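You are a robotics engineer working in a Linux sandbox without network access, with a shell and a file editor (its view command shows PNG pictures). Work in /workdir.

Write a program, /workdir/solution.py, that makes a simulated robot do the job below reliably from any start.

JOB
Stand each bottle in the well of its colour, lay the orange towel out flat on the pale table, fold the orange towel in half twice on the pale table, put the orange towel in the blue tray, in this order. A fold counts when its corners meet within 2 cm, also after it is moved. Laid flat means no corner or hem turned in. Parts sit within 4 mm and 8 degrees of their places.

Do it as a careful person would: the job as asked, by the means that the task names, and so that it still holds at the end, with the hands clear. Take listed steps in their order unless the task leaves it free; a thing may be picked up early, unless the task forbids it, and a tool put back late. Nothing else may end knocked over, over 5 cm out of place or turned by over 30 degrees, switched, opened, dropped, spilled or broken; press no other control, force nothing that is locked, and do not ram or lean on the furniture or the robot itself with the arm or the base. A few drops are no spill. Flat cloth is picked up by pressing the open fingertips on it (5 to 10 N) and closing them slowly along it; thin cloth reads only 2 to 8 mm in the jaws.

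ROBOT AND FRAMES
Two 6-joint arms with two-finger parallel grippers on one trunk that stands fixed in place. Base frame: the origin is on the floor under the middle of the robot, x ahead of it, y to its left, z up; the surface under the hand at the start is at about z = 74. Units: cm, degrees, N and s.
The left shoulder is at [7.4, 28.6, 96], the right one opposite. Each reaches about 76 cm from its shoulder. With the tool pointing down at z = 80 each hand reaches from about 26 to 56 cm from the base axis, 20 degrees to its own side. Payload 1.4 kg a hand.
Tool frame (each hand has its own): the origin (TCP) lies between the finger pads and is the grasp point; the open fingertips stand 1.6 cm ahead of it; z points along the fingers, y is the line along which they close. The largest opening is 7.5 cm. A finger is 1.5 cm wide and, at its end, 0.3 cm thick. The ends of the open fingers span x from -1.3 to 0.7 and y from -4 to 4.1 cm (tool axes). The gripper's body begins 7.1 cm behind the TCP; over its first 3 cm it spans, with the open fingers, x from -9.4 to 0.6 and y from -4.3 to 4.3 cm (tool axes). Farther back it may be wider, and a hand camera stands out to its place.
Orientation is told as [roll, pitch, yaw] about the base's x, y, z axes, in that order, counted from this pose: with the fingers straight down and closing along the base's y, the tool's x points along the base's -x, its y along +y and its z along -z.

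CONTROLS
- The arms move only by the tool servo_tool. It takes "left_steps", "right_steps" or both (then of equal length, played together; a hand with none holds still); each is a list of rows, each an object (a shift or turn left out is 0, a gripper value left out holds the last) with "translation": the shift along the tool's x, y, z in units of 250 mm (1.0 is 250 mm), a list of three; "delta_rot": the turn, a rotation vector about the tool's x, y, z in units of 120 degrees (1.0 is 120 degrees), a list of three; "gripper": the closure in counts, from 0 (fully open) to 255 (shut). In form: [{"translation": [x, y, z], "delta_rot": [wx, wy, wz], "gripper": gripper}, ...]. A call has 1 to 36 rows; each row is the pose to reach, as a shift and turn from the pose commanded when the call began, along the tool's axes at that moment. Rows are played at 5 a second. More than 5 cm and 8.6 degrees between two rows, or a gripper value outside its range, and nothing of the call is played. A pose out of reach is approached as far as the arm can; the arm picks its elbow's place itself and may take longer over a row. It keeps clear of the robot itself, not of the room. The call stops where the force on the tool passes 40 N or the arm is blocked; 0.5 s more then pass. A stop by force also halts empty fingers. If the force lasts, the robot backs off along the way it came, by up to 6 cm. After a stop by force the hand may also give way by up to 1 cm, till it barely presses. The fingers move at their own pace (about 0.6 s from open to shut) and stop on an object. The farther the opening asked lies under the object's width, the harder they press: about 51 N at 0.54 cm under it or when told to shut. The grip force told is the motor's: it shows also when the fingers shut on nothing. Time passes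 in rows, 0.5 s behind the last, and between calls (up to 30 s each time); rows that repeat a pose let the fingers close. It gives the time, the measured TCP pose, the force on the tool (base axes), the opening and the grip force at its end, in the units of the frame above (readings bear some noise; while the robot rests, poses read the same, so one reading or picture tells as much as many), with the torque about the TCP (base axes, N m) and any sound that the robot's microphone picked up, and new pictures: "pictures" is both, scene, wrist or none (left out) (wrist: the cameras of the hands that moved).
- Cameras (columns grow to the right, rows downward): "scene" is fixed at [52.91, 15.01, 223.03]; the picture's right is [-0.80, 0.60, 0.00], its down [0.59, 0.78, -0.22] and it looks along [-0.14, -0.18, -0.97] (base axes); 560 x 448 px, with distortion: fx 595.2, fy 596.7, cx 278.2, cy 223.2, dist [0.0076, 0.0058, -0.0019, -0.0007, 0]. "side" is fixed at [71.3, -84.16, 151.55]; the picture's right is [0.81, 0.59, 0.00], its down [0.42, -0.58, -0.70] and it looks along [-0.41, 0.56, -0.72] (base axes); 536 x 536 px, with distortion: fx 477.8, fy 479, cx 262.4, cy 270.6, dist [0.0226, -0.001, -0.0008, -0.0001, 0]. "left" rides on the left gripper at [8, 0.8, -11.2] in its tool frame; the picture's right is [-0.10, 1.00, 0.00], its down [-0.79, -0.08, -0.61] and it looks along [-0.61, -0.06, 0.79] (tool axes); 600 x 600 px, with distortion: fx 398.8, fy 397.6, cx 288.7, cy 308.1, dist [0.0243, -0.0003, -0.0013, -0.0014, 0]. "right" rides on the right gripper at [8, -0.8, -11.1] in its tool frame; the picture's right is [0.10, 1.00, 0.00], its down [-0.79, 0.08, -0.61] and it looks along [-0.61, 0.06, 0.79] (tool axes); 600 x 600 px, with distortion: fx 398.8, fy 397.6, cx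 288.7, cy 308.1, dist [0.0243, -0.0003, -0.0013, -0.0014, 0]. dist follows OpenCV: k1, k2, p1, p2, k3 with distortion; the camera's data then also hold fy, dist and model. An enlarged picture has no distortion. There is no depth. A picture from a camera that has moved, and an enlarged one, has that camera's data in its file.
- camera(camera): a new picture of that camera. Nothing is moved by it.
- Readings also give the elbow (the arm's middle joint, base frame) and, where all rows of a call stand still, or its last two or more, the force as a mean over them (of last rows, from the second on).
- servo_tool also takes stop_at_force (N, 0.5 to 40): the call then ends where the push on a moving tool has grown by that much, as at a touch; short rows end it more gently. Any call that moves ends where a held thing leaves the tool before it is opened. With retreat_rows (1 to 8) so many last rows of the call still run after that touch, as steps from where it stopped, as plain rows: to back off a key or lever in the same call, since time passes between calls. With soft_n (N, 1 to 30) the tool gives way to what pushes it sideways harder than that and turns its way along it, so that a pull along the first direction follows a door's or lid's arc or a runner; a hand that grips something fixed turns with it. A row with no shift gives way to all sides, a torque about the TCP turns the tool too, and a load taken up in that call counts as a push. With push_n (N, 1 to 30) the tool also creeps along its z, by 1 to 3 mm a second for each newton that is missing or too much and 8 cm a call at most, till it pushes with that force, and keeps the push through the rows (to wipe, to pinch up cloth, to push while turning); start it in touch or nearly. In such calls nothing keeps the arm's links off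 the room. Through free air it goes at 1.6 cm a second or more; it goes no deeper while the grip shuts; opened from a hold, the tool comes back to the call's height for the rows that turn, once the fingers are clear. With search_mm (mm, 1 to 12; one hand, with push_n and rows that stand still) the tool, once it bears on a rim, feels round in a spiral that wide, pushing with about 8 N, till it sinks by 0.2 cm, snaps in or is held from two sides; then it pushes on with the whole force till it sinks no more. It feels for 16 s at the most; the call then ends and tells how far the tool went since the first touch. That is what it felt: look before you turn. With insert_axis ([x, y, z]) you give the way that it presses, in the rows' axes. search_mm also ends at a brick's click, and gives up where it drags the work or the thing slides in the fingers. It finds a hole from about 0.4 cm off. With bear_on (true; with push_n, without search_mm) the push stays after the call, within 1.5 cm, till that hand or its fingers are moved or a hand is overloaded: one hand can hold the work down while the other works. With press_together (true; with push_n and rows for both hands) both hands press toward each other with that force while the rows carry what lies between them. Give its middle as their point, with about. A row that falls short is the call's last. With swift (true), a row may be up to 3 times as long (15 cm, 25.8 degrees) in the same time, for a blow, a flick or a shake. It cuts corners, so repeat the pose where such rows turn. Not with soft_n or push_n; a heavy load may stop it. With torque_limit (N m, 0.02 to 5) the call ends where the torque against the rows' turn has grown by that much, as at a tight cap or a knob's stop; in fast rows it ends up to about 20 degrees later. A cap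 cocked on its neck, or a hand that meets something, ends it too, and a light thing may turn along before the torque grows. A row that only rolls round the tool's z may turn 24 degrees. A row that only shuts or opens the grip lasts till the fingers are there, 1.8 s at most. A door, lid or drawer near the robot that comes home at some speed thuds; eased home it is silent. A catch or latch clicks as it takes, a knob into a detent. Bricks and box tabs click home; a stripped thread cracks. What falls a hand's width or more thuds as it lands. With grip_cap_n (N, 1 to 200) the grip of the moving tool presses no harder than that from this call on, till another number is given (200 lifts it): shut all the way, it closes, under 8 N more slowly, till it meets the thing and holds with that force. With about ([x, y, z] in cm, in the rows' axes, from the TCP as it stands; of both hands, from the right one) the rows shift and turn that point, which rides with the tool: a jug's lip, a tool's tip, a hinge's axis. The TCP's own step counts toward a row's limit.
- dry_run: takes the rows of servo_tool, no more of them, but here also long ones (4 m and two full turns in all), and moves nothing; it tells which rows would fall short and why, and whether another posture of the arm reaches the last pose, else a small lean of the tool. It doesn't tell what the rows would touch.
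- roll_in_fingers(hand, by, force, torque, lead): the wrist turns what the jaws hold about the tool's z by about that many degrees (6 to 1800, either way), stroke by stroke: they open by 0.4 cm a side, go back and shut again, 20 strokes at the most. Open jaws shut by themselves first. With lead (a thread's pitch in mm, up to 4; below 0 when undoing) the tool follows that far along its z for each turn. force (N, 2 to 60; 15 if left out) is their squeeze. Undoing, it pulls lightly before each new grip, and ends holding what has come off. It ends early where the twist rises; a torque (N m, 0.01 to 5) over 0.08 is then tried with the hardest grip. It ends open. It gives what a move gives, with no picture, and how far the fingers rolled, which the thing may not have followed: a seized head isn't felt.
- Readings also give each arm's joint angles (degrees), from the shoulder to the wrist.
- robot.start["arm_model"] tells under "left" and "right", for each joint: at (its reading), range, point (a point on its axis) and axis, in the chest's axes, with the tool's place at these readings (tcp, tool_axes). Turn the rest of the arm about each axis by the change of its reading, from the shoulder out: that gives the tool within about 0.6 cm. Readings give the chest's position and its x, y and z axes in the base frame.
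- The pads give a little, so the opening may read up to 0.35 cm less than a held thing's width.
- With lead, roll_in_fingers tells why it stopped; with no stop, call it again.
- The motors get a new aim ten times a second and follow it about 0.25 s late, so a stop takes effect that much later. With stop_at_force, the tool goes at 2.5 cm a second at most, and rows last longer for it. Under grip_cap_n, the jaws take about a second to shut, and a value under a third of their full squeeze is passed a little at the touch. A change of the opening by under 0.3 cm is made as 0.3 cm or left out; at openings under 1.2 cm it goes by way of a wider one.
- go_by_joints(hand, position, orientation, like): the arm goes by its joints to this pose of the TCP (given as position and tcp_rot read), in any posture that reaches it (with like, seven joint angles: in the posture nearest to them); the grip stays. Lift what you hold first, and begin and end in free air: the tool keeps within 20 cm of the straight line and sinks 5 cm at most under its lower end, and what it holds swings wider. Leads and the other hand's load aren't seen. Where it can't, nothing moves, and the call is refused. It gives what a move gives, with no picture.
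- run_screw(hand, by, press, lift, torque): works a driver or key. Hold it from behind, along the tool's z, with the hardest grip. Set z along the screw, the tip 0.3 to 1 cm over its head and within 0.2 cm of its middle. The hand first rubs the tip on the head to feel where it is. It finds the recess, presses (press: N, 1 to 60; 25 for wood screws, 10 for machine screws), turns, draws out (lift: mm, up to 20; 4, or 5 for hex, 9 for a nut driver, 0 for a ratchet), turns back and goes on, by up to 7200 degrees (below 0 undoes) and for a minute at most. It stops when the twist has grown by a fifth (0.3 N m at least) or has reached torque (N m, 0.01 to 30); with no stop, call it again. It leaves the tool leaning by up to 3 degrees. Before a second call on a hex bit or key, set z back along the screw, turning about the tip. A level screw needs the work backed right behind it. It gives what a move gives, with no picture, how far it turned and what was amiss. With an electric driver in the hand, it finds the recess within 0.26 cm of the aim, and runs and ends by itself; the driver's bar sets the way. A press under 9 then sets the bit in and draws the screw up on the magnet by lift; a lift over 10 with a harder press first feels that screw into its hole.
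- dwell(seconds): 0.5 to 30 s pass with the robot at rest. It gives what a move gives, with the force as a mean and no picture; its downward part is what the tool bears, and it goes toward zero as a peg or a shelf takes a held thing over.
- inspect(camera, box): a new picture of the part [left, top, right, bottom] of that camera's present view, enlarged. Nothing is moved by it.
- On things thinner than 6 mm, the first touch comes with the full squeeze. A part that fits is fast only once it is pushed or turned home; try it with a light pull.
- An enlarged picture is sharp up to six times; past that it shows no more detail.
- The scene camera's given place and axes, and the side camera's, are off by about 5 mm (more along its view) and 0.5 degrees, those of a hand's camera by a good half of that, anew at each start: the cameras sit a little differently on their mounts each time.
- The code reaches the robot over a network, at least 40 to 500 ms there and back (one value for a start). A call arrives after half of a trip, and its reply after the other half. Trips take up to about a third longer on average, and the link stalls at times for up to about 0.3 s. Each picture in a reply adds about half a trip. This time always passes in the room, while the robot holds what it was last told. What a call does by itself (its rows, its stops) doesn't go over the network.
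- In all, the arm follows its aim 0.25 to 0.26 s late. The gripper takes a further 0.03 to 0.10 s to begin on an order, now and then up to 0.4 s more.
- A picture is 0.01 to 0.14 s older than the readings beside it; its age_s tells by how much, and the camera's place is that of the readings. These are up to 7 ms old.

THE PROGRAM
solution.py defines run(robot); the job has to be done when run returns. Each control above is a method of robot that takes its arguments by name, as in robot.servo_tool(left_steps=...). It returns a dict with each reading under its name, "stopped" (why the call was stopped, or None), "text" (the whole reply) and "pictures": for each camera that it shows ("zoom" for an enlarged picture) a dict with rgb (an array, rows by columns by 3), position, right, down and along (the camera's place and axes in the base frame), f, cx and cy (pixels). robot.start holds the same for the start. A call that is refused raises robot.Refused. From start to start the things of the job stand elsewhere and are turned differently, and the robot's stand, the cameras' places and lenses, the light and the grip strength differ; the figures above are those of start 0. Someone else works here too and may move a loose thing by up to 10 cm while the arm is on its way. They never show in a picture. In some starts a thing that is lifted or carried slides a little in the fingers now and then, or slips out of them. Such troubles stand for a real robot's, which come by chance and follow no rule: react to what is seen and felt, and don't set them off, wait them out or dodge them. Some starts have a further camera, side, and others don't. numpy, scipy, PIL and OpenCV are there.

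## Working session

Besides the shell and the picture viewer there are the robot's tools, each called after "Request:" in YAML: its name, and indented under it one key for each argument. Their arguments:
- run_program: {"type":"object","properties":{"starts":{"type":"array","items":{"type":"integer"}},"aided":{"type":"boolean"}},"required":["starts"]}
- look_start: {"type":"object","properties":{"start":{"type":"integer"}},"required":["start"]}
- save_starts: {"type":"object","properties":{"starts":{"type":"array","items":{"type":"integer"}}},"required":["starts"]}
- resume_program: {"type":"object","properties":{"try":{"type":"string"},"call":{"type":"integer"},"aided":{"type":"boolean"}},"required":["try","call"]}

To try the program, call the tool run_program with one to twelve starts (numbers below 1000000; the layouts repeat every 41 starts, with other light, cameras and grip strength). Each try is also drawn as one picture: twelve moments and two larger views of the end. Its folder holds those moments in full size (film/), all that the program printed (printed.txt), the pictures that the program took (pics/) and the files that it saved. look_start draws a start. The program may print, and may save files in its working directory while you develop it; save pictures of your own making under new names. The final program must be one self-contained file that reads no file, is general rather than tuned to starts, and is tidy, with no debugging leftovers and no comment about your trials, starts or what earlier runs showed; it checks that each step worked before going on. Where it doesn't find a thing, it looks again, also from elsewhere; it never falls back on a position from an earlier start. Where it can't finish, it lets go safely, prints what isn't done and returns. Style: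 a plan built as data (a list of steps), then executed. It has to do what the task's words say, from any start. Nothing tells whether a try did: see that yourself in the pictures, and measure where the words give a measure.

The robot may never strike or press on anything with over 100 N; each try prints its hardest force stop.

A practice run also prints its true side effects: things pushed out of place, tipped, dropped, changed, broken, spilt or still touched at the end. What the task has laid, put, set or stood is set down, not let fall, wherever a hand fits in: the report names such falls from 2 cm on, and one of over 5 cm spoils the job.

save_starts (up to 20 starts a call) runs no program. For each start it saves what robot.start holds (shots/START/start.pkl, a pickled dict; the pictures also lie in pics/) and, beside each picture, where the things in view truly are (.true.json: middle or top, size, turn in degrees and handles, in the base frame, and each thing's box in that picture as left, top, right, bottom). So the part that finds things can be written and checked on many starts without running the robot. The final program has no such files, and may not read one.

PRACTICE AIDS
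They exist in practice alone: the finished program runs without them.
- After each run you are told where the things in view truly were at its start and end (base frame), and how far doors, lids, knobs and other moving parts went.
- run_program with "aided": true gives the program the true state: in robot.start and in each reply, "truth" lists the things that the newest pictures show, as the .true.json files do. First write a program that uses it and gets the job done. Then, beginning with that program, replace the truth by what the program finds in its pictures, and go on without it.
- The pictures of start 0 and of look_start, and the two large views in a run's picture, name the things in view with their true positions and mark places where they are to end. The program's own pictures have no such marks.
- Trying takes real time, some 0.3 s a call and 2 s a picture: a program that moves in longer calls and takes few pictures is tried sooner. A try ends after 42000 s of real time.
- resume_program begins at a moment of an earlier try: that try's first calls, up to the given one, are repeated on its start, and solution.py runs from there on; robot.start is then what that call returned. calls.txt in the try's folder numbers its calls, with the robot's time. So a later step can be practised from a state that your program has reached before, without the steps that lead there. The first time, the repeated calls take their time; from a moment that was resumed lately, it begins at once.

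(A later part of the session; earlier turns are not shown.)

```bash
cd /workdir && cat > dev/f12.py <<'EOF'
#!/usr/bin/env python3
# f12.py RUNNO...: classic folds. layers 1=FL 2=NL 3=NR 4=FR. after fold 1: (along, left) of top corner minus bottom corner
import sys,re,os,glob,numpy as np
np.set_printoptions(precision=1,suppress=True,linewidth=220,floatmode='fixed',sign=' ')
def true(l): return np.array(re.search(r'TRUE \[(.*?)\]',l)[1].split(),float).reshape(4,3)
for d in sorted(sum((glob.glob(f'/workdir/runs/{r}*') for r in sys.argv[1:]),[])):
    L=open(d+'/log.txt').read().split('\n');order=None;print(os.path.basename(d),*[l.split('VARIANT')[1] for l in L if 'VARIANT' in l]);tag='';last=None;step=''
    for i,l in enumerate(L):
        if 'STEP' in l: step=re.sub(r'^\[.*?\] STEP ','',l)
        if 'STEP lay' in l: order=None
        if '] layers' in l and 'again' not in step:
            c=last;near=np.argsort(c[:,0])[:2];far=np.argsort(c[:,0])[2:];near=near[np.argsort(-c[near,1])];far=far[np.argsort(-c[far,1])]
            order=[far[0],near[0],near[1],far[1]]
        if order is not None and re.search('TROUBLE|far edge|layers',l): tag+=' | '+re.sub(r'^\[.*?\] |array|np.float64|[(),]','',l)[:70]
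        if 'TRUE' in l:
            last=true(l);m=re.search(r'TOWEL area (\S+) at \[(.*?)\] (\S+) sides \[(.*?)\] ragged (\S+)',L[i-1])
            if order is None or not m: continue
            c=last[order];dd=lambda i,j:np.hypot(*(c[i]-c[j])[:2]);S=np.array(m[4].split(),float)
            if dd(0,3)>15:
                y=(c[0]-c[3])[:2];y/=np.linalg.norm(y);x=np.array([y[1],-y[0]]);r=lambda a,b:np.array([(c[a]-c[b])[:2]@x,(c[a]-c[b])[:2]@y,c[a,2]-74])
                print('   ',l[:11],step[:9],'L',r(1,0),'R',r(2,3),'wid %.1f %.1f'%(dd(0,3),dd(1,2)),'sides',S,'rag',m[5],tag if len(tag)<200 else tag[:200])
            else:
                mid=c.mean(0)[:2]-np.array(m[2].split(),float);ang=np.radians(float(m[3])+90*np.arange(4));D=np.c_[np.cos(ang),np.sin(ang)]
                a=D[(D@mid).argmax()];b=np.array([-a[1],a[0]]);r=c-c[0];q=np.c_[r[:,:2]@a,r[:,:2]@b,r[:,2]]
                print('   ',l[:11],step[:9],*q[1:],' 12 %.1f 34 %.1f 23 %.1f 14 %.1f |%.1f %.1f'%(dd(0,1),dd(2,3),dd(1,2),dd(0,3),dd(0,2),dd(1,3)),'sides',S,'rag',m[5],tag[:200])
            tag=''
EOF
python3 dev/f12.py 072
```

```text
072_start1  {'bite': 2.0, 'high': 12, 'aside': -0.5, 'pinch1': (4.6, 6.7, 3.0)}
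072_start10  {'bite': 2.0, 'high': 12, 'aside': -0.5, 'pinch1': (3.6, 5.8, 3.0)}
    [387 764s]  fold the  L [ 0.0  1.6  2.4] R [ 1.3  2.2  0.7] wid 29.2 28.6 sides [ 29.6  20.9  30.8  22.4] rag 1.62  | layers [0.55 0.32] [[ 3.19 -2.33  0.26] [3.02 4.01 0.28]] | far edge [56.58 -9.49 74.  ] [-12.85   0.33   0.  ] 0.14
    [396 789s]  turn the  L [ 0.1  1.6  2.3] R [ 1.5  2.0  0.7] wid 29.5 29.1 sides [ 20.4  30.5  22.1  30.1] rag 1.71 
    [415 825s]  fold the  [ 0.3  1.9  1.0] [ 1.6  1.2  1.2] [-0.5  0.8  2.7]  12 1.9 34 2.1 23 1.5 14 0.9 |2.0 1.4 sides [ 21.6  14.7  23.1  13.9] rag 1.15  | layers [0.78 0.7] [[ 4.52 -2.99  0.66] [4.27 3.03 0.84]] | far edge [55.99 -7.53 74.  ] [0.09 0.22 0.  ] 3.46
    [431 858s]  put the t [-0.1  3.7  0.5] [ 1.4  3.0  0.8] [-0.9  1.4  2.6]  12 3.7 34 2.8 23 1.7 14 1.7 |3.3 2.4 sides [ 14.1  20.4  15.9  22.5] rag 1.44 
072_start11  {'bite': 2.0, 'high': 12, 'aside': -0.5, 'pinch1': (4.6, 6.7, 3.0)}
    [240 444s]  fold the  L [ 0.1  1.8  1.7] R [ 1.6  2.3  1.4] wid 29.2 28.8 sides [ 29.8  20.6  30.9  21.9] rag 1.8  | layers [0.41 0.41] [[ 4.04 -2.35 -0.05] [4.29 4.22 0.41]] | far edge [ 56.7  -13.93  74.  ] [-12.71   0.59   0.  ] -0.43
    [249 467s]  turn the  L [ 0.2  1.7  1.7] R [ 1.7  2.0  1.4] wid 29.1 28.9 sides [ 20.1  30.8  22.6  29.6] rag 1.78 
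    [268 499s]  fold the  [ 0.3  1.8  0.4] [ 0.1  2.4  0.9] [-1.4  1.6  1.8]  12 1.8 34 1.7 23 0.6 14 2.1 |2.4 1.7 sides [ 22.1  15.4  21.9  13.6] rag 1.05  | layers [0.75 0.67] [[ 4.02 -3.28  0.53] [2.86 4.27 1.62]] | far edge [ 54.75 -13.07  74.  ] [-1.29 -0.89  0.  ] -2.84
    [286 535s]  put the t [-0.7  3.7  0.1] [-0.4  4.2  0.6] [-1.3  2.9  1.5]  12 3.7 34 1.6 23 0.6 14 3.2 |4.2 0.9 sides [ 14.6  20.9  16.2  21.9] rag 0.91 
072_start12  {'bite': 2.0, 'high': 12, 'aside': -0.5, 'pinch1': (3.6, 5.8, 3.0)}
072_start13  {'bite': 2.0, 'high': 12, 'aside': -0.5, 'pinch1': (3.6, 5.8, 3.0)}
    [426 795s]  fold the  L [-0.7  1.3  1.2] R [ 1.6  1.6  1.0] wid 29.0 28.8 sides [ 29.4  22.8  28.7  21.3] rag 1.53  | layers [0.39 0.42] [[ 3.19 -3.26  0.84] [2.83 3.42 0.48]] | far edge [ 57.54 -16.77  74.  ] [-12.25  -1.77   0.  ] -1.87
    [435 819s]  turn the  L [-0.8  1.2  1.1] R [ 1.4  1.6  1.0] wid 29.2 28.9 sides [ 22.5  28.6  21.1  29.3] rag 1.6 
    [453 852s]  fold the  [-0.9  1.2 -0.1] [-0.9  1.6  0.8] [-2.1  0.6  1.8]  12 1.5 34 1.5 23 0.4 14 2.2 |1.9 1.3 sides [ 22.0  15.3  21.3  14.1] rag 1.01  | layers [0.93 0.78] [[ 4.39 -2.53  0.91] [3.99 4.12 0.71]] | far edge [ 55.83 -11.27  74.  ] [0.02 0.05 0.  ] 1.99
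    [471 884s]  put the t [-0.7  1.2  0.1] [-0.4  1.6  1.0] [-0.6 -1.3  1.9]  12 1.4 34 2.8 23 0.4 14 1.4 |1.6 2.5 sides [ 13.6  20.9  15.2  22.1] rag 0.79 
072_start2  {'bite': 2.0, 'high': 12, 'aside': -0.5, 'pinch1': (4.6, 6.7, 3.0)}
072_start3  {'bite': 2.0, 'high': 12, 'aside': -0.5, 'pinch1': (4.6, 6.7, 3.0)}
    [470 941s]  fold the  L [-0.2  1.1  2.3] R [ 1.1  2.5  0.8] wid 29.7 28.3 sides [ 29.6  21.3  30.5  21.9] rag 1.11  | layers [0.42 0.59] [[ 4.49 -3.43  0.49] [3.91 3.05 0.18]] | far edge [ 57.4  -16.43  74.  ] [-12.7    0.75   0.  ] 0.54
    [479 966s]  turn the  L [-0.1  1.1  2.1] R [ 0.7  2.0  0.8] wid 29.5 28.5 sides [ 21.3  30.3  21.9  29.4] rag 0.91 
    [497 1000s] fold the  [ 0.2  1.2  0.9] [ 0.4  0.2  1.2] [ 0.1 -0.3  2.8]  12 1.2 34 0.6 23 1.0 14 0.3 |0.4 1.5 sides [ 22.2  14.9  22.2  13.1] rag 0.86  | layers [0.88 0.61] [[ 4.66 -4.1   0.96] [4.03 3.92 0.32]] | far edge [ 56.24 -14.79  74.  ] [0.05 0.42 0.  ] 2.21
    [513 1033s] put the t [-0.5  2.7  0.9] [-0.3  0.1  1.1] [-0.6 -1.8  2.7]  12 2.7 34 1.9 23 2.6 14 1.9 |0.4 4.5 sides [ 13.8  21.1  16.6  21.5] rag 1.1 
072_start4  {'bite': 2.0, 'high': 12, 'aside': -0.5, 'pinch1': (4.6, 6.7, 3.0)}
072_start5  {'bite': 2.0, 'high': 12, 'aside': -0.5, 'pinch1': (4.6, 6.7, 3.0)}
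072_start6  {'bite': 2.0, 'high': 12, 'aside': -0.5, 'pinch1': (3.6, 5.8, 3.0)}
    [240 406s]  fold the  L [-0.2  1.6  1.4] R [ 1.3  2.5  1.0] wid 29.5 28.6 sides [ 30.0  21.4  31.1  21.6] rag 1.35  | layers [0.36 0.4] [[ 3.15 -2.11  0.53] [3.53 3.73 0.8 ]] | far edge [57.76 -6.95 74.  ] [-12.48   0.47   0.  ] 0.17
    [249 429s]  turn the  L [-0.2  1.7  1.3] R [ 1.3  2.3  0.8] wid 29.5 28.9 sides [ 20.6  30.8  22.6  29.6] rag 1.45 
    [268 461s]  fold the  [-0.1  2.1  0.3] [-0.1  0.1  1.4] [-1.7  0.1  2.2]  12 2.1 34 1.6 23 2.0 14 1.7 |0.1 2.5 sides [ 22.6  15.8  22.4  13.9] rag 0.48  | layers [0.72 0.58] [[ 4.16 -2.66  0.8 ] [4.19 3.54 1.25]] | far edge [56.12 -7.27 74.  ] [-0.23  0.13  0.  ] 1.53
    [284 491s]  put the t [-1.2  3.6  0.0] [-0.1  0.3  1.3] [-0.9  0.1  2.3]  12 3.8 34 0.8 23 3.5 14 0.9 |0.3 3.5 sides [ 13.3  20.9  17.6  21.4] rag 1.16 
    [294 508s]  make room [-1.2  3.6  0.0] [-0.1  0.3  1.3] [-0.8  0.2  2.3]  12 3.8 34 0.7 23 3.5 14 0.9 |0.3 3.4 sides [ 13.3  21.3  18.1  21.7] rag 1.24 
072_start7  {'bite': 2.0, 'high': 12, 'aside': -0.5, 'pinch1': (3.6, 5.8, 3.0)}
072_start9  {'bite': 2.0, 'high': 12, 'aside': -0.5, 'pinch1': (3.6, 5.8, 3.0)}
```

```bash
cd /workdir && for s in 1 9 4 7; do echo == $s; grep -A400 "STEP fold the towel in half 1" runs/072_start$s/log.txt | grep -E "STEP|TOWEL|TRUE|TROUBLE|slide|layers|in reach" | head -24 | sed 's/np.float64//g; s/array//g' | cut -c1-230; done
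```

```text
== 1
[260 462s] STEP fold the towel in half 1
[260 462s] slide ((7, 10), (7, -10)) 0.87 3.2 {'left': (([0.  , 0.87]), ([-0.59, -0.59])), 'right': (([-30.  , -29.13]), ([-0.21, -0.21]))}
[269 481s] TOWEL area 1321.73 at [ 46.68 -14.14] -3.83 sides [28.93 44.25 29.01 44.19] ragged 0.71 flaws [0.2, 0.9, 0.6, 1.1]
[269 481s]       TRUE [ 22.9 -27.5  74.3  25.3   1.5  74.3  69.8  -0.4  74.3  67.4 -29.4  74.3] top 74.8 open 0.99 gaps03,12,01,23 [44.54 44.54 29.1  29.1 ]
[269 481s] STEP fold the towel in half 2
[269 481s] slide ((7, 10), (7, -10)) 3.83 3.2 {'left': (([-15.  , -11.17]), ([-0.59, -0.59])), 'right': (([-30.  , -26.17]), ([-0.21, -0.21]))}
[278 499s] TOWEL area 1307.9 at [ 47.29 -14.02] -4.32 sides [28.92 44.26 29.01 43.45] ragged 0.59 flaws [0.4, 0.4, 0.6, 1.1]
[278 499s]       TRUE [ 23.4 -27.1  74.3  26.5   1.8  74.3  70.2  -0.6  74.3  67.7 -29.5  74.3] top 75.0 open 0.98 gaps03,12,01,23 [44.36 43.77 29.07 29.01]
[278 499s] STEP lay the towel out flat 3
[296 542s] TOWEL area 985.92 at [ 47.22 -13.39] -4.83 sides [29.05 31.41 28.85 34.04] ragged 1.63 flaws [0.6, 0.7, 1.0, 0.7]
[296 542s]       TRUE [ 61.5 -28.7  74.6  65.1  -0.1  75.1  31.    2.7  74.3  29.9 -26.5  74.4] top 76.7 open 0.74 gaps03,12,01,23 [31.68 34.21 28.83 29.22]
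[296 542s] STEP lay the towel out flat 4
[314 587s] TOWEL area 1337.37 at [ 43.98 -16.02] -2.22 sides [28.47 44.94 29.28 44.93] ragged 0.69 flaws [1.0, 0.2, 1.3, 1.3]
[314 587s]       TRUE [ 65.9 -31.4  74.3  66.5  -2.   75.4  21.6  -0.7  74.7  20.8 -29.3  75. ] top 75.4 open 1.0 gaps03,12,01,23 [45.15 44.92 29.41 28.61]
[314 587s] STEP fold the towel in half 3
[314 587s] slide ((7, 10), (7, -10)) 2.22 3.2 {'left': (([0.  , 2.22]), ([-0.59, -0.59])), 'right': (([-30.  , -27.78]), ([-0.21, -0.21]))}
[323 605s] TOWEL area 1309.33 at [ 46.81 -15.19] -4.26 sides [28.64 43.21 29.27 44.15] ragged 1.1 flaws [0.9, 0.4, 1.2, 0.5]
[323 605s]       TRUE [ 67.3 -30.9  74.3  69.6  -1.8  75.4  25.5   0.8  74.7  23.9 -27.9  75. ] top 75.9 open 0.98 gaps03,12,01,23 [43.5  44.18 29.19 28.74]
[323 605s] STEP lay the towel out flat 5
[341 648s] TOWEL area 940.02 at [ 48.9  -17.29] 1.75 sides [28.9  29.55 29.89 32.23] ragged 1.6 flaws [0.4, 1.0, 0.5, 0.6]
[341 648s]       TRUE [ 33.7 -32.8  74.3  32.6  -3.6  74.3  54.6  -1.   74.7  56.9 -28.9  75.4] top 78.0 open 0.71 gaps03,12,01,23 [23.53 22.15 29.22 27.99]
[341 648s] STEP lay the towel out flat 6
[359 692s] TOWEL area 1349.81 at [ 43.33 -14.39] -0.84 sides [28.95 45.13 29.31 45.17] ragged 0.66 flaws [0.1, 0.7, 0.2, 1.6]
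[359 692s]       TRUE [ 20.1 -28.8  74.3  20.5   0.3  74.3  66.    0.6  74.3  65.3 -29.   74.3] top 74.9 open 1.0 gaps03,12,01,23 [45.2  45.5  29.1  29.61]
== 9
[221 424s] STEP fold the towel in half 1
[221 424s] slide ((7, 10), (7, -10)) 0.13 3.2 {'left': (([0.  , 0.13]), ([-0.59, -0.59])), 'right': (([-90.  , -89.87]), ([0.21, 0.21]))}
[230 442s] TOWEL area 1313.44 at [ 46.31 -17.24] -5.25 sides [28.88 44.23 29.1  43.93] ragged 0.68 flaws [1.4, 0.4, 0.4, 0.2]
[230 442s]       TRUE [ 67.1 -34.2  74.3  70.1  -5.1  74.7  26.2  -1.   74.4  22.7 -30.   74.3] top 74.9 open 0.98 gaps03,12,01,23 [44.6  44.09 29.25 29.21]
[230 442s] STEP fold the towel in half 2
[230 442s] slide ((7, 10), (7, -10)) 5.25 3.12 {'left': (([-30.  , -24.75]), ([-0.59, -0.59])), 'right': (([-45.  , -39.75]), ([-0.21,  0.  ]))}
[239 459s] TOWEL area 1303.88 at [ 46.76 -17.05] -6.07 sides [29.04 44.22 29.09 43.27] ragged 0.86 flaws [1.0, 0.4, 0.2, 0.4]
[239 459s]       TRUE [ 67.2 -34.4  74.3  70.5  -5.3  74.7  27.3  -0.6  74.4  22.9 -29.6  74.3] top 74.9 open 0.98 gaps03,12,01,23 [44.56 43.45 29.29 29.33]
[239 459s] STEP lay the towel out flat 3
[257 502s] TOWEL area 927.57 at [ 46.7  -19.11] -0.86 sides [29.23 29.87 29.68 31.57] ragged 0.87 flaws [0.4, 0.2, 3.2, 0.5]
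[257 502s]       TRUE [ 30.9 -34.2  74.4  31.7  -4.8  74.3  59.1  -3.9  77.3  58.3 -32.7  77.7] top 78.2 open 0.7 gaps03,12,01,23 [27.44 27.41 29.41 28.81]
[257 502s] STEP lay the towel out flat 4
[275 549s] TOWEL area 1334.48 at [ 42.88 -17.07] -0.17 sides [28.58 44.95 29.33 45.19] ragged 0.61 flaws [0.6, 1.3, 0.3, 2.1]
[275 549s]       TRUE [ 20.  -32.   74.3  20.8  -3.   74.3  66.3  -2.6  74.3  65.1 -32.2  75.2] top 75.2 open 0.98 gaps03,12,01,23 [45.1  45.5  29.01 29.62]
[275 549s] STEP fold the towel in half 3
[275 549s] slide ((7, 10), (7, -10)) 0.17 3.2 {'left': (([0.  , 0.17]), ([-0.59, -0.59])), 'right': (([15.  , 15.17]), ([-0.21, -0.21]))}
[284 566s] TOWEL area 1304.78 at [ 46.08 -16.68] -4.77 sides [28.78 44.25 29.09 43.95] ragged 0.48 flaws [0.3, 1.1, 0.2, 1.5]
[284 566s]       TRUE [ 22.2 -29.9  74.3  26.   -1.1  74.3  70.1  -4.1  74.3  66.6 -33.2  75.2] top 75.2 open 0.98 gaps03,12,01,23 [44.52 44.2  29.05 29.31]
[284 566s] STEP fold the towel in half 4
[284 566s] slide ((7, 10), (7, -10)) 4.77 3.15 {'left': (([-15.  , -10.23]), ([-0.59, -0.59])), 'right': (([-45.  , -40.23]), ([-0.21,  0.  ]))}
[293 583s] TOWEL area 1277.76 at [ 46.53 -16.5 ] -5.72 sides [28.9  43.81 29.11 42.63] ragged 0.64 flaws [0.4, 1.0, 0.1, 2.0]
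[293 583s]       TRUE [ 22.5 -29.4  74.3  27.5  -0.7  74.3  70.1  -4.1  74.3  66.6 -33.2  75.2] top 75.8 open 0.96 gaps03,12,01,23 [44.26 42.74 29.13 29.31]
[293 583s] STEP lay the towel out flat 5
[311 626s] TOWEL area 907.78 at [ 47.87 -17.48] -1.59 sides [29.15 30.27 29.61 30.06] ragged 0.45 flaws [0.4, 0.5, 0.6, 0.2]
== 4
[280 497s] STEP fold the towel in half 1
[280 497s] slide ((7, 10), (7, -10)) 0.32 1.56 {'left': (([-15.  , -14.68]), ([-0.41, -0.41])), 'right': (([-45.  , -44.68]), ([-0.21,  0.  ]))}
[289 515s] TOWEL area 1276.33 at [ 45.35 -11.51] -3.53 sides [28.89 43.97 28.92 41.45] ragged 1.16 flaws [0.8, 0.2, 0.6, 0.3]
[289 515s]       TRUE [ 67.2 -27.2  74.3  67.1   1.9  74.3  25.6   4.4  74.4  23.1 -24.6  75. ] top 76.1 open 0.96 gaps03,12,01,23 [44.18 41.58 29.1  29.11]
[289 515s] STEP lay the towel out flat 4
[307 555s] TOWEL area 959.61 at [ 48.43 -14.01] 3.87 sides [29.06 31.08 29.58 32.22] ragged 0.73 flaws [0.1, 0.6, 0.5, 0.4]
[307 555s]       TRUE [ 34.1 -30.   74.3  31.9  -0.8  74.5  59.6   1.8  77.5  59.2 -26.5  76.4] top 77.7 open 0.72 gaps03,12,01,23 [25.34 27.82 29.28 28.3 ]
[307 555s] STEP lay the towel out flat 5
[325 597s] TOWEL area 1343.23 at [ 42.96 -12.6 ] -1.43 sides [28.55 44.59 29.33 45.2 ] ragged 0.58 flaws [0.6, 0.5, 0.4, 1.8]
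[325 597s]       TRUE [ 20.8 -26.5  74.3  20.8   2.   74.3  66.1   1.8  74.9  65.5 -27.6  74.4] top 75.1 open 1.0 gaps03,12,01,23 [44.71 45.3  28.5  29.41]
[325 597s] STEP fold the towel in half 2
[325 597s] slide ((7, 10), (7, -10)) 1.43 1.54 {'left': (([-15.  , -13.57]), ([-0.41, -0.41])), 'right': (([-45.  , -43.57]), ([-0.21,  0.  ]))}
[334 614s] TOWEL area 1270.48 at [ 44.82 -11.45] -4.5 sides [28.37 44.22 28.9  40.87] ragged 1.24 flaws [0.4, 0.4, 0.5, 1.9]
[334 614s]       TRUE [ 22.2 -24.   74.3  25.7   4.2  74.3  66.4   1.7  74.9  66.3 -27.4  74.4] top 76.1 open 0.95 gaps03,12,01,23 [44.23 40.78 28.42 29.1 ]
[334 614s] STEP lay the towel out flat 6
[352 654s] TOWEL area 971.02 at [ 48.11 -12.49] -0.77 sides [29.03 33.71 28.14 34.  ] ragged 1.65 flaws [1.2, 1.7, 2.5, 0.3]
[352 654s]       TRUE [ 63.  -26.7  75.8  61.3   1.1  75.3  33.3   2.1  74.3  31.4 -26.9  74.3] top 77.1 open 0.73 gaps03,12,01,23 [31.6  28.02 27.85 29.06]
[352 654s] STEP lay the towel out flat 7
[370 697s] TOWEL area 1324.89 at [ 42.26 -10.75] 3.4 sides [28.66 45.   29.1  43.99] ragged 0.71 flaws [1.0, 0.3, 0.9, 0.3]
[370 697s]       TRUE [ 66.3 -23.9  75.   63.1   4.9  75.6  19.5   2.4  74.3  21.3 -26.4  75. ] top 75.6 open 0.99 gaps03,12,01,23 [45.07 43.67 28.98 28.86]
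[370 697s] STEP fold the towel in half 3
[370 697s] slide ((7, 10), (7, -10)) -3.4 1.6 {'left': (([-15. , -18.4]), ([-0.41, -0.41])), 'right': (([-30. , -33.4]), ([-0.21, -0.21]))}
[379 714s] TOWEL area 1272.9 at [ 45.75 -11.23] 4.63 sides [28.95 44.98 29.25 39.53] ragged 1.58 flaws [0.7, 0.3, 0.8, 0.5]
[379 714s]       TRUE [ 70.4 -24.1  75.   63.7   4.2  75.6  24.5   2.2  74.3  25.6 -27.   75. ] top 76.3 open 0.96 gaps03,12,01,23 [44.89 39.25 29.08 29.22]
== 7
[227 413s] STEP fold the towel in half 1
[227 413s] slide ((7, 10), (7, -10)) 1.45 1.6 {'left': (([15.  , 16.45]), ([-0.41, -0.41])), 'right': (([15.  , 16.45]), ([-0.21, -0.21]))}
[236 431s] TOWEL area 1262.62 at [45.06 -5.86] -0.73 sides [29.42 41.01 28.61 43.75] ragged 1.52 flaws [0.1, 0.2, 0.9, 0.6]
[236 431s]       TRUE [ 23.4 -20.2  74.4  22.6   9.3  74.7  66.4   9.1  74.3  64.6 -19.9  74.3] top 76.2 open 0.94 gaps03,12,01,23 [41.2  43.8  29.51 29.06]
[236 431s] STEP lay the towel out flat 3
[254 473s] TOWEL area 917.76 at [48.21 -2.87] -3.02 sides [29.06 32.02 27.38 31.14] ragged 1.69 flaws [0.4, 18.2, 2.0, 4.3, 26.3, 0.7]
[254 473s]       TRUE [ 57.8 -17.8  77.7  60.7  10.8  76.4  34.4  12.3  75.2  30.5 -16.2  74.4] top 77.7 open 0.69 gaps03,12,01,23 [27.35 26.34 28.75 28.77]
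[254 473s] STEP lay the towel out flat 4
[272 520s] TOWEL area 1333.48 at [42.52 -4.06] 2.38 sides [29.05 44.99 29.08 43.78] ragged 0.89 flaws [0.9, 0.4, 0.7, 0.9]
[272 520s]       TRUE [ 64.9 -17.3  74.3  62.9  12.1  74.5  18.7   9.6  74.4  19.9 -19.3  74.3] top 75.5 open 1.0 gaps03,12,01,23 [45.04 44.27 29.47 28.92]
[272 520s] STEP fold the towel in half 2
[272 520s] slide ((7, 10), (7, -10)) -2.38 1.4 {'left': (([90.  , 87.62]), ([0.41, 0.21])), 'right': (([ 0.  , -2.38]), ([-0.21, -0.21]))}
[281 541s] TOWEL area 1308.54 at [45.08 -4.9 ] 7.95 sides [28.82 44.69 28.84 42.3 ] ragged 1.29 flaws [0.7, 0.3, 0.7, 1.0]
[281 541s]       TRUE [ 68.8 -15.8  74.3  62.9  12.7  74.4  20.7   7.   74.3  24.5 -21.8  74.3] top 75.4 open 0.98 gaps03,12,01,23 [44.7  42.58 29.1  29.05]
[281 541s] STEP lay the towel out flat 5
[299 582s] TOWEL area 956.57 at [46.88 -4.74] 0.17 sides [29.36 32.14 29.37 31.36] ragged 0.78 flaws [0.3, 0.1, 0.3, 0.7]
[299 582s]       TRUE [ 30.4 -19.4  74.3  30.2   9.2  74.3  54.8   9.7  74.9  54.8 -17.3  74.9] top 78.2 open 0.72 gaps03,12,01,23 [24.49 24.61 28.6  27.  ]
[299 582s] STEP lay the towel out flat 6
[317 629s] TOWEL area 1335.14 at [41.31 -4.39] 2.9 sides [28.39 44.5  29.12 45.18] ragged 0.7 flaws [0.7, 0.9, 0.1, 1.0]
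[317 629s]       TRUE [ 19.2 -19.5  74.3  17.    9.1  74.3  62.2  12.   74.7  63.7 -17.5  75. ] top 75.5 open 1.0 gaps03,12,01,23 [44.54 45.29 28.68 29.54]
[317 629s] STEP fold the towel in half 3
[317 629s] slide ((7, 10), (7, -10)) -2.9 1.12 {'left': (([ 0. , -2.9]), ([-0.21, -0.41])), 'right': (([ 0. , -2.9]), ([-0.21, -0.21]))}
[326 647s] TOWEL area 1253.94 at [44.15 -5.97] 6.39 sides [28.72 40.27 28.59 43.92] ragged 1.14 flaws [0.4, 0.9, 0.3, 0.4]
[326 647s]       TRUE [ 24.8 -22.4  74.3  19.8   6.1  74.3  63.7  11.5  74.8  64.9 -17.5  75. ] top 76.1 open 0.94 gaps03,12,01,23 [40.4  44.23 28.94 29.02]
```

```bash
cd /workdir; ls src_bak* -d
```

```text
src_bak050
src_bak055
src_bak056
src_bak058
src_bak059
src_bak060
src_bak061
src_bak062
src_bak063
src_bak066
src_bak068
src_bak069
src_bak070
src_bak071
src_bak072
```

```bash
cd /workdir && grep -n "^def " src_bak066/p8_towel.py | tail -12; sed -n '/^def tray_walls/,$p' src_bak066/p8_towel.py; cat dev/s2.py dev/mkres.py
```

```text
593:def is_turned(room):
597:def is_halved(room):
601:def is_quartered(room, ragged=2.4):
605:def is_stowed(room):
610:def tray_walls(tray):
617:def sloping(hand, yaw, line, place, tilt):
622:def take_spine(rig, room, spine):
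644:def to_upper_finger(R):
648:def plan_scoop(rig, obstacles, hems):
660:def take_hems(rig, room):
707:def plan_lay(rig, obstacles, tray, yaw):
722:def put_in_tray(rig, room):
def tray_walls(tray):
    length, width, height = TRAY_SIZE
    return [slab(shifted(tray, tray.R @ [x * length / 2, y * width / 2, 0]),
                 np.array([abs(y) * length, abs(x) * width, height]) + 0.2)
            for x, y in ((1, 0), (-1, 0), (0, 1), (0, -1))]


def sloping(hand, yaw, line, place, tilt):
    """A station for a hand whose fingers, one above the other, lean along a line by tilt."""
    return {hand: Pose(placed(line, place), line.R @ attitude(yaw, 0, -np.sign(yaw) * tilt))}, 8


def take_spine(rig, room, spine):
    """Nip the folded towel's second crease like a book's spine; gives the tool's axes in its frame.

    A deeper bite would take in more of the upper half than of the lower, and drag it askew.
    The left hand leans away from the hems, to leave room there for the right one.
    """
    hand, obstacles, widths = "left", room.obstacles(), np.r_[np.arange(6.5, 1.2, -0.5), 0]
    pinch = Pinch(placed(spine, [2.0, -1.5, 5.8]), bearing(spine.R[:, 0]), widths[0], 56.0)
    cost, poses = plan_pinches(rig, {hand: pinch}, obstacles, 4, None, [-90], (24, 30, 36))
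    dbg("spine", cost, yaw_of(poses[hand].R), poses[hand].R[:, 2])  #dbg
    if np.isinf(cost):
        raise Trouble("the folded towel is out of reach")
    hover(rig, poses, obstacles, pinch.opening)
    confirm_towel(rig, room, hand, spine.p + 3.5 * UP)
    descend(rig, hand, poses[hand], 0.2)
    aim = rig.arms[hand].aim
    rig.move({hand: [closed_to(pinch, aim, max(width, 1)) for width in widths]}, opening=widths)
    check_hold(rig, [hand])
    dbg_hold(rig)  #dbg
    return spine.R.T @ aim.R


def to_upper_finger(R):
    return R[..., 1] * np.sign(R[..., 2:, 1])


def plan_scoop(rig, obstacles, hems):
    """The cost, the yaw and the right hand's way from beyond the spine, along under the hems."""
    yaw, tilt = combinations([-90], (60, 64, 68, 72))
    R = hems.R @ attitude(yaw, 0, -np.sign(yaw) * tilt)
    way = [tip_pose(placed(hems, [*place, 0.7]) + FULL_OPENING / 2 * to_upper_finger(R), R)
           for place in ((0.5, 8.5), (3.5, 6), (3.5, 0))]
    cost = ((tilt - 75) / 6) ** 2 + sum(
        awkwardness(rig, "right", poses, obstacles + [PLATE_BERTH], FULL_OPENING)
        for poses in (aloft(way[0]), *way))
    return cost.min(), yaw[cost.argmin()], [chosen(poses, cost.argmin()) for poses in way]


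def take_hems(rig, room):
    """Clamp all layers of the folded towel flat at its hems; gives the yaw and the hems' frame.

    The left hand turns the towel by its spine and lifts that, so that a finger can get underneath.
    """
    sheet, obstacles = fit_sheet(room.towel), room.obstacles()
    edges = [edge_between(sheet.corners[k - 1], sheet.corners[k]) for k in range(4)]
    k = np.argmax([edge.R[:, 0] @ heading(room.packet_facing) for edge in edges])
    nip = take_spine(rig, room, edges[k])

    def turned(edge, twist):
        centre = sheet.pose.p + min(abs(twist) / 10, 3) * edges[k].R[:, 1]
        return Pose(centre + turn("z", twist) @ (edge.p - sheet.pose.p), turn("z", twist) @ edge.R)

    def lifting(twist, height):
        spine = turned(edges[k], twist)
        return {"left": joined(spine, Pose(np.r_[1.4 + height ** 2 / 45, -1.5, height], turn("y", 36) @ nip))}, 7

    cost, yaw, way, twist = min(
        ((*plan_scoop(rig, obstacles, turned(edges[k - 3], twist)),
          twist) for twist in np.arange(-10, -61, -10) - bearing(edges[k].R[:, 0])),
        key=lambda plan: plan[0] + abs(plan[3]) / 100)
    dbg("scoop", cost, yaw, twist, way[0].R[:, 2])  #dbg
    if np.isinf(cost):
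        raise Trouble("the folded towel's hems are out of reach")
    room.packet_facing += twist
    carry(rig, [lifting(share * twist, 2.6) for share in (0, 0.33, 0.67, 1)] + [lifting(twist, 6.5)],
          obstacles, speed=5)
    hover(rig, {"right": way[0]}, obstacles, FULL_OPENING)
    descend(rig, "right", way[0], 0.25)
    if PICS: rig.hand_view("right")  #dbg
    beneath, under = (shifted(rig.arms["right"].aim, pose.p - way[0].p) for pose in way[1:])
    if PICS: rig.go("right", beneath, speed=6); rig.hand_view("right")  #dbg
    rig.go("right", beneath, under, speed=5)
    if PICS: rig.hand_view("right")  #dbg
    carry(rig, [lifting(twist, 3.5)], obstacles, speed=6)
    widths = np.r_[np.arange(7.0, 1.2, -0.6), 0]
    rig.move({"right": [shifted(under, (max(width, 1.6) - FULL_OPENING) / 2 * to_upper_finger(under.R))
                        for width in widths]}, opening=widths)
    dbg_hold(rig, True)  #dbg
    rig.set_jaws(["left"], [1.5, 2.5, 3.5, 4.5])
    raise_hands(rig, obstacles, ["left"])
    make_way(rig, "left", obstacles)
    check_hold(rig, ["right"])
    return yaw, turned(edges[k - 3], twist)


def plan_lay(rig, obstacles, tray, yaw):
    """How far along the tray the right hand can begin to lay the towel, and how far it can lean at the end."""
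    def cost(ahead, height, tilt):
        ahead, tilt = np.broadcast_arrays(ahead, tilt)
        return awkwardness(rig, "right", tip_pose(
            tray.p + np.outer(ahead, tray.R[:, 0]) + height * UP,
            tray.R @ attitude(yaw, 0, -np.sign(yaw) * tilt)), obstacles + [PLATE_BERTH], 3.6)

    ahead, tilt = np.arange(17.5, 3, -2), np.arange(10, 61, 5)
    first = np.argmin(cost(ahead, 24, 60) + cost(ahead, 18, 60) - ahead)
    last = np.argmin(cost(-7.3, 2.4, tilt) + cost(-11, 5.4, tilt - 15) - tilt)
    dbg("lay", ahead[first], tilt[last])  #dbg
    return ahead[first], tilt[last]


def put_in_tray(rig, room):
    """Carry the folded towel by its hems, and lay it along the tray toward the robot.

    Its hanging end is drawn in over the far rim, which keeps its halves together.
    """
    yaw, hems = take_hems(rig, room)

    def along(line, *places):
        return [sloping("right", yaw, line, [ahead, 0, height], tilt) for ahead, height, tilt in places]

    carry(rig, along(hems, (5, 8, 62), (9, 16, 58), (12, 24, 58)), room.obstacles(), speed=10)
    dbg_hold(rig, True)  #dbg
    for _ in range(3):
        tray, obstacles = room.tray, room.obstacles(but=["tray"]) + tray_walls(room.tray)
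        first, tilt = plan_lay(rig, obstacles, tray, yaw)
        carry(rig, along(tray, (first, 24, 60)), obstacles, speed=10)
        survey_tray(rig, room)
        if norm(room.tray.p - tray.p) < 2:
            break
    dbg_side(rig, 18)  #dbg
    carry(rig, along(room.tray, (first, 18, 60), (0.7 * first, 14.5, 60)), obstacles, speed=5)
    dbg_side(rig, 18)  #dbg
    carry(rig, along(room.tray, (0.3 * first, 10, 55), (-2, 5.5, min(tilt + 15, 55)), (-7.3, 2.2, tilt)),
          obstacles, speed=6)
    dbg_hold(rig, True)  #dbg
    aim = rig.arms["right"].aim
    rig.move({"right": [shifted(aim, tilt / 55 * to_upper_finger(aim.R))]}, speed=3, opening=[2, 3, 3.8],
             loaded=True)
    rig.move({"right": [tip_pose(*along(room.tray, (-11, 5.4, tilt - 15))[0][0]["right"])]}, speed=8)
    survey_towel(rig, room, 4 * LAYER)


#!/usr/bin/env python3
# s2.py cols size run:first:last ... [-- names]
import sys;sys.path.insert(0,'/workdir/dev')
from s import *
a=sys.argv[3:];names=a[a.index('--')+1:] if '--' in a else [];a=a[:a.index('--')] if '--' in a else a
I=[(r.split('start')[1]+':%d%s'%(n,k[0]),im) for r,f,l in (x.split(':') for x in a) for n,im,k in items(r,int(f),int(l),names)]
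montage([i[1] for i in I],int(sys.argv[1]),'/workdir/viz/a.jpg',[i[0] for i in I],int(sys.argv[2]));print(len(I))
import sys,pickle,base64
b=base64.b64encode(open(f'/workdir/runs/{sys.argv[1]}/cal.pkl','rb').read()).decode()
open('/workdir/src/res.py','w').write(f'''
import base64
def resumed_rig(robot):
    cal=pickle.loads(base64.b64decode({b!r}))
    start=dict(robot.dwell(seconds=0.5));start['pictures']={{}}
    for c in ('left','right','scene'):
        o=robot.camera(camera=c);start['pictures'][c]=o['pictures'][c];_take_truth(o)
    class Proxy:
        def __getattr__(self,k): return start if k=='start' else getattr(robot,k)
    rig=Rig(Proxy());_S['n']=4
    for h,a in rig.arms.items(): a.errors=cal['errors'][h]
    rig.scene.pose=Pose(*cal['scene']);rig.balance=cal['balance'];save_cal(rig)
    return rig
''')
```

```bash
cd /workdir && python3 dev/s2.py 4 480 072_start10:400:431 072_start11:255:286 -- scene right; ls runs/072_start10 | head -30
```

```text
9
cal.pkl
calls.txt
d026_b.jpg
d043_b.jpg
d059_b.jpg
d076_b.jpg
d090_b.jpg
d103_b.jpg
d119_b.jpg
d133_b.jpg
d146_b.jpg
d174_low.jpg
d176_low.jpg
d178_low.jpg
d180_low.jpg
d182_low.jpg
d184_low.jpg
d202_low.jpg
d204_low.jpg
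d206_low.jpg
d208_low.jpg
d215_low.jpg
d217_low.jpg
d219_low.jpg
d242_low.jpg
d244_low.jpg
d283_low.jpg
d285_low.jpg
film
film.png
```

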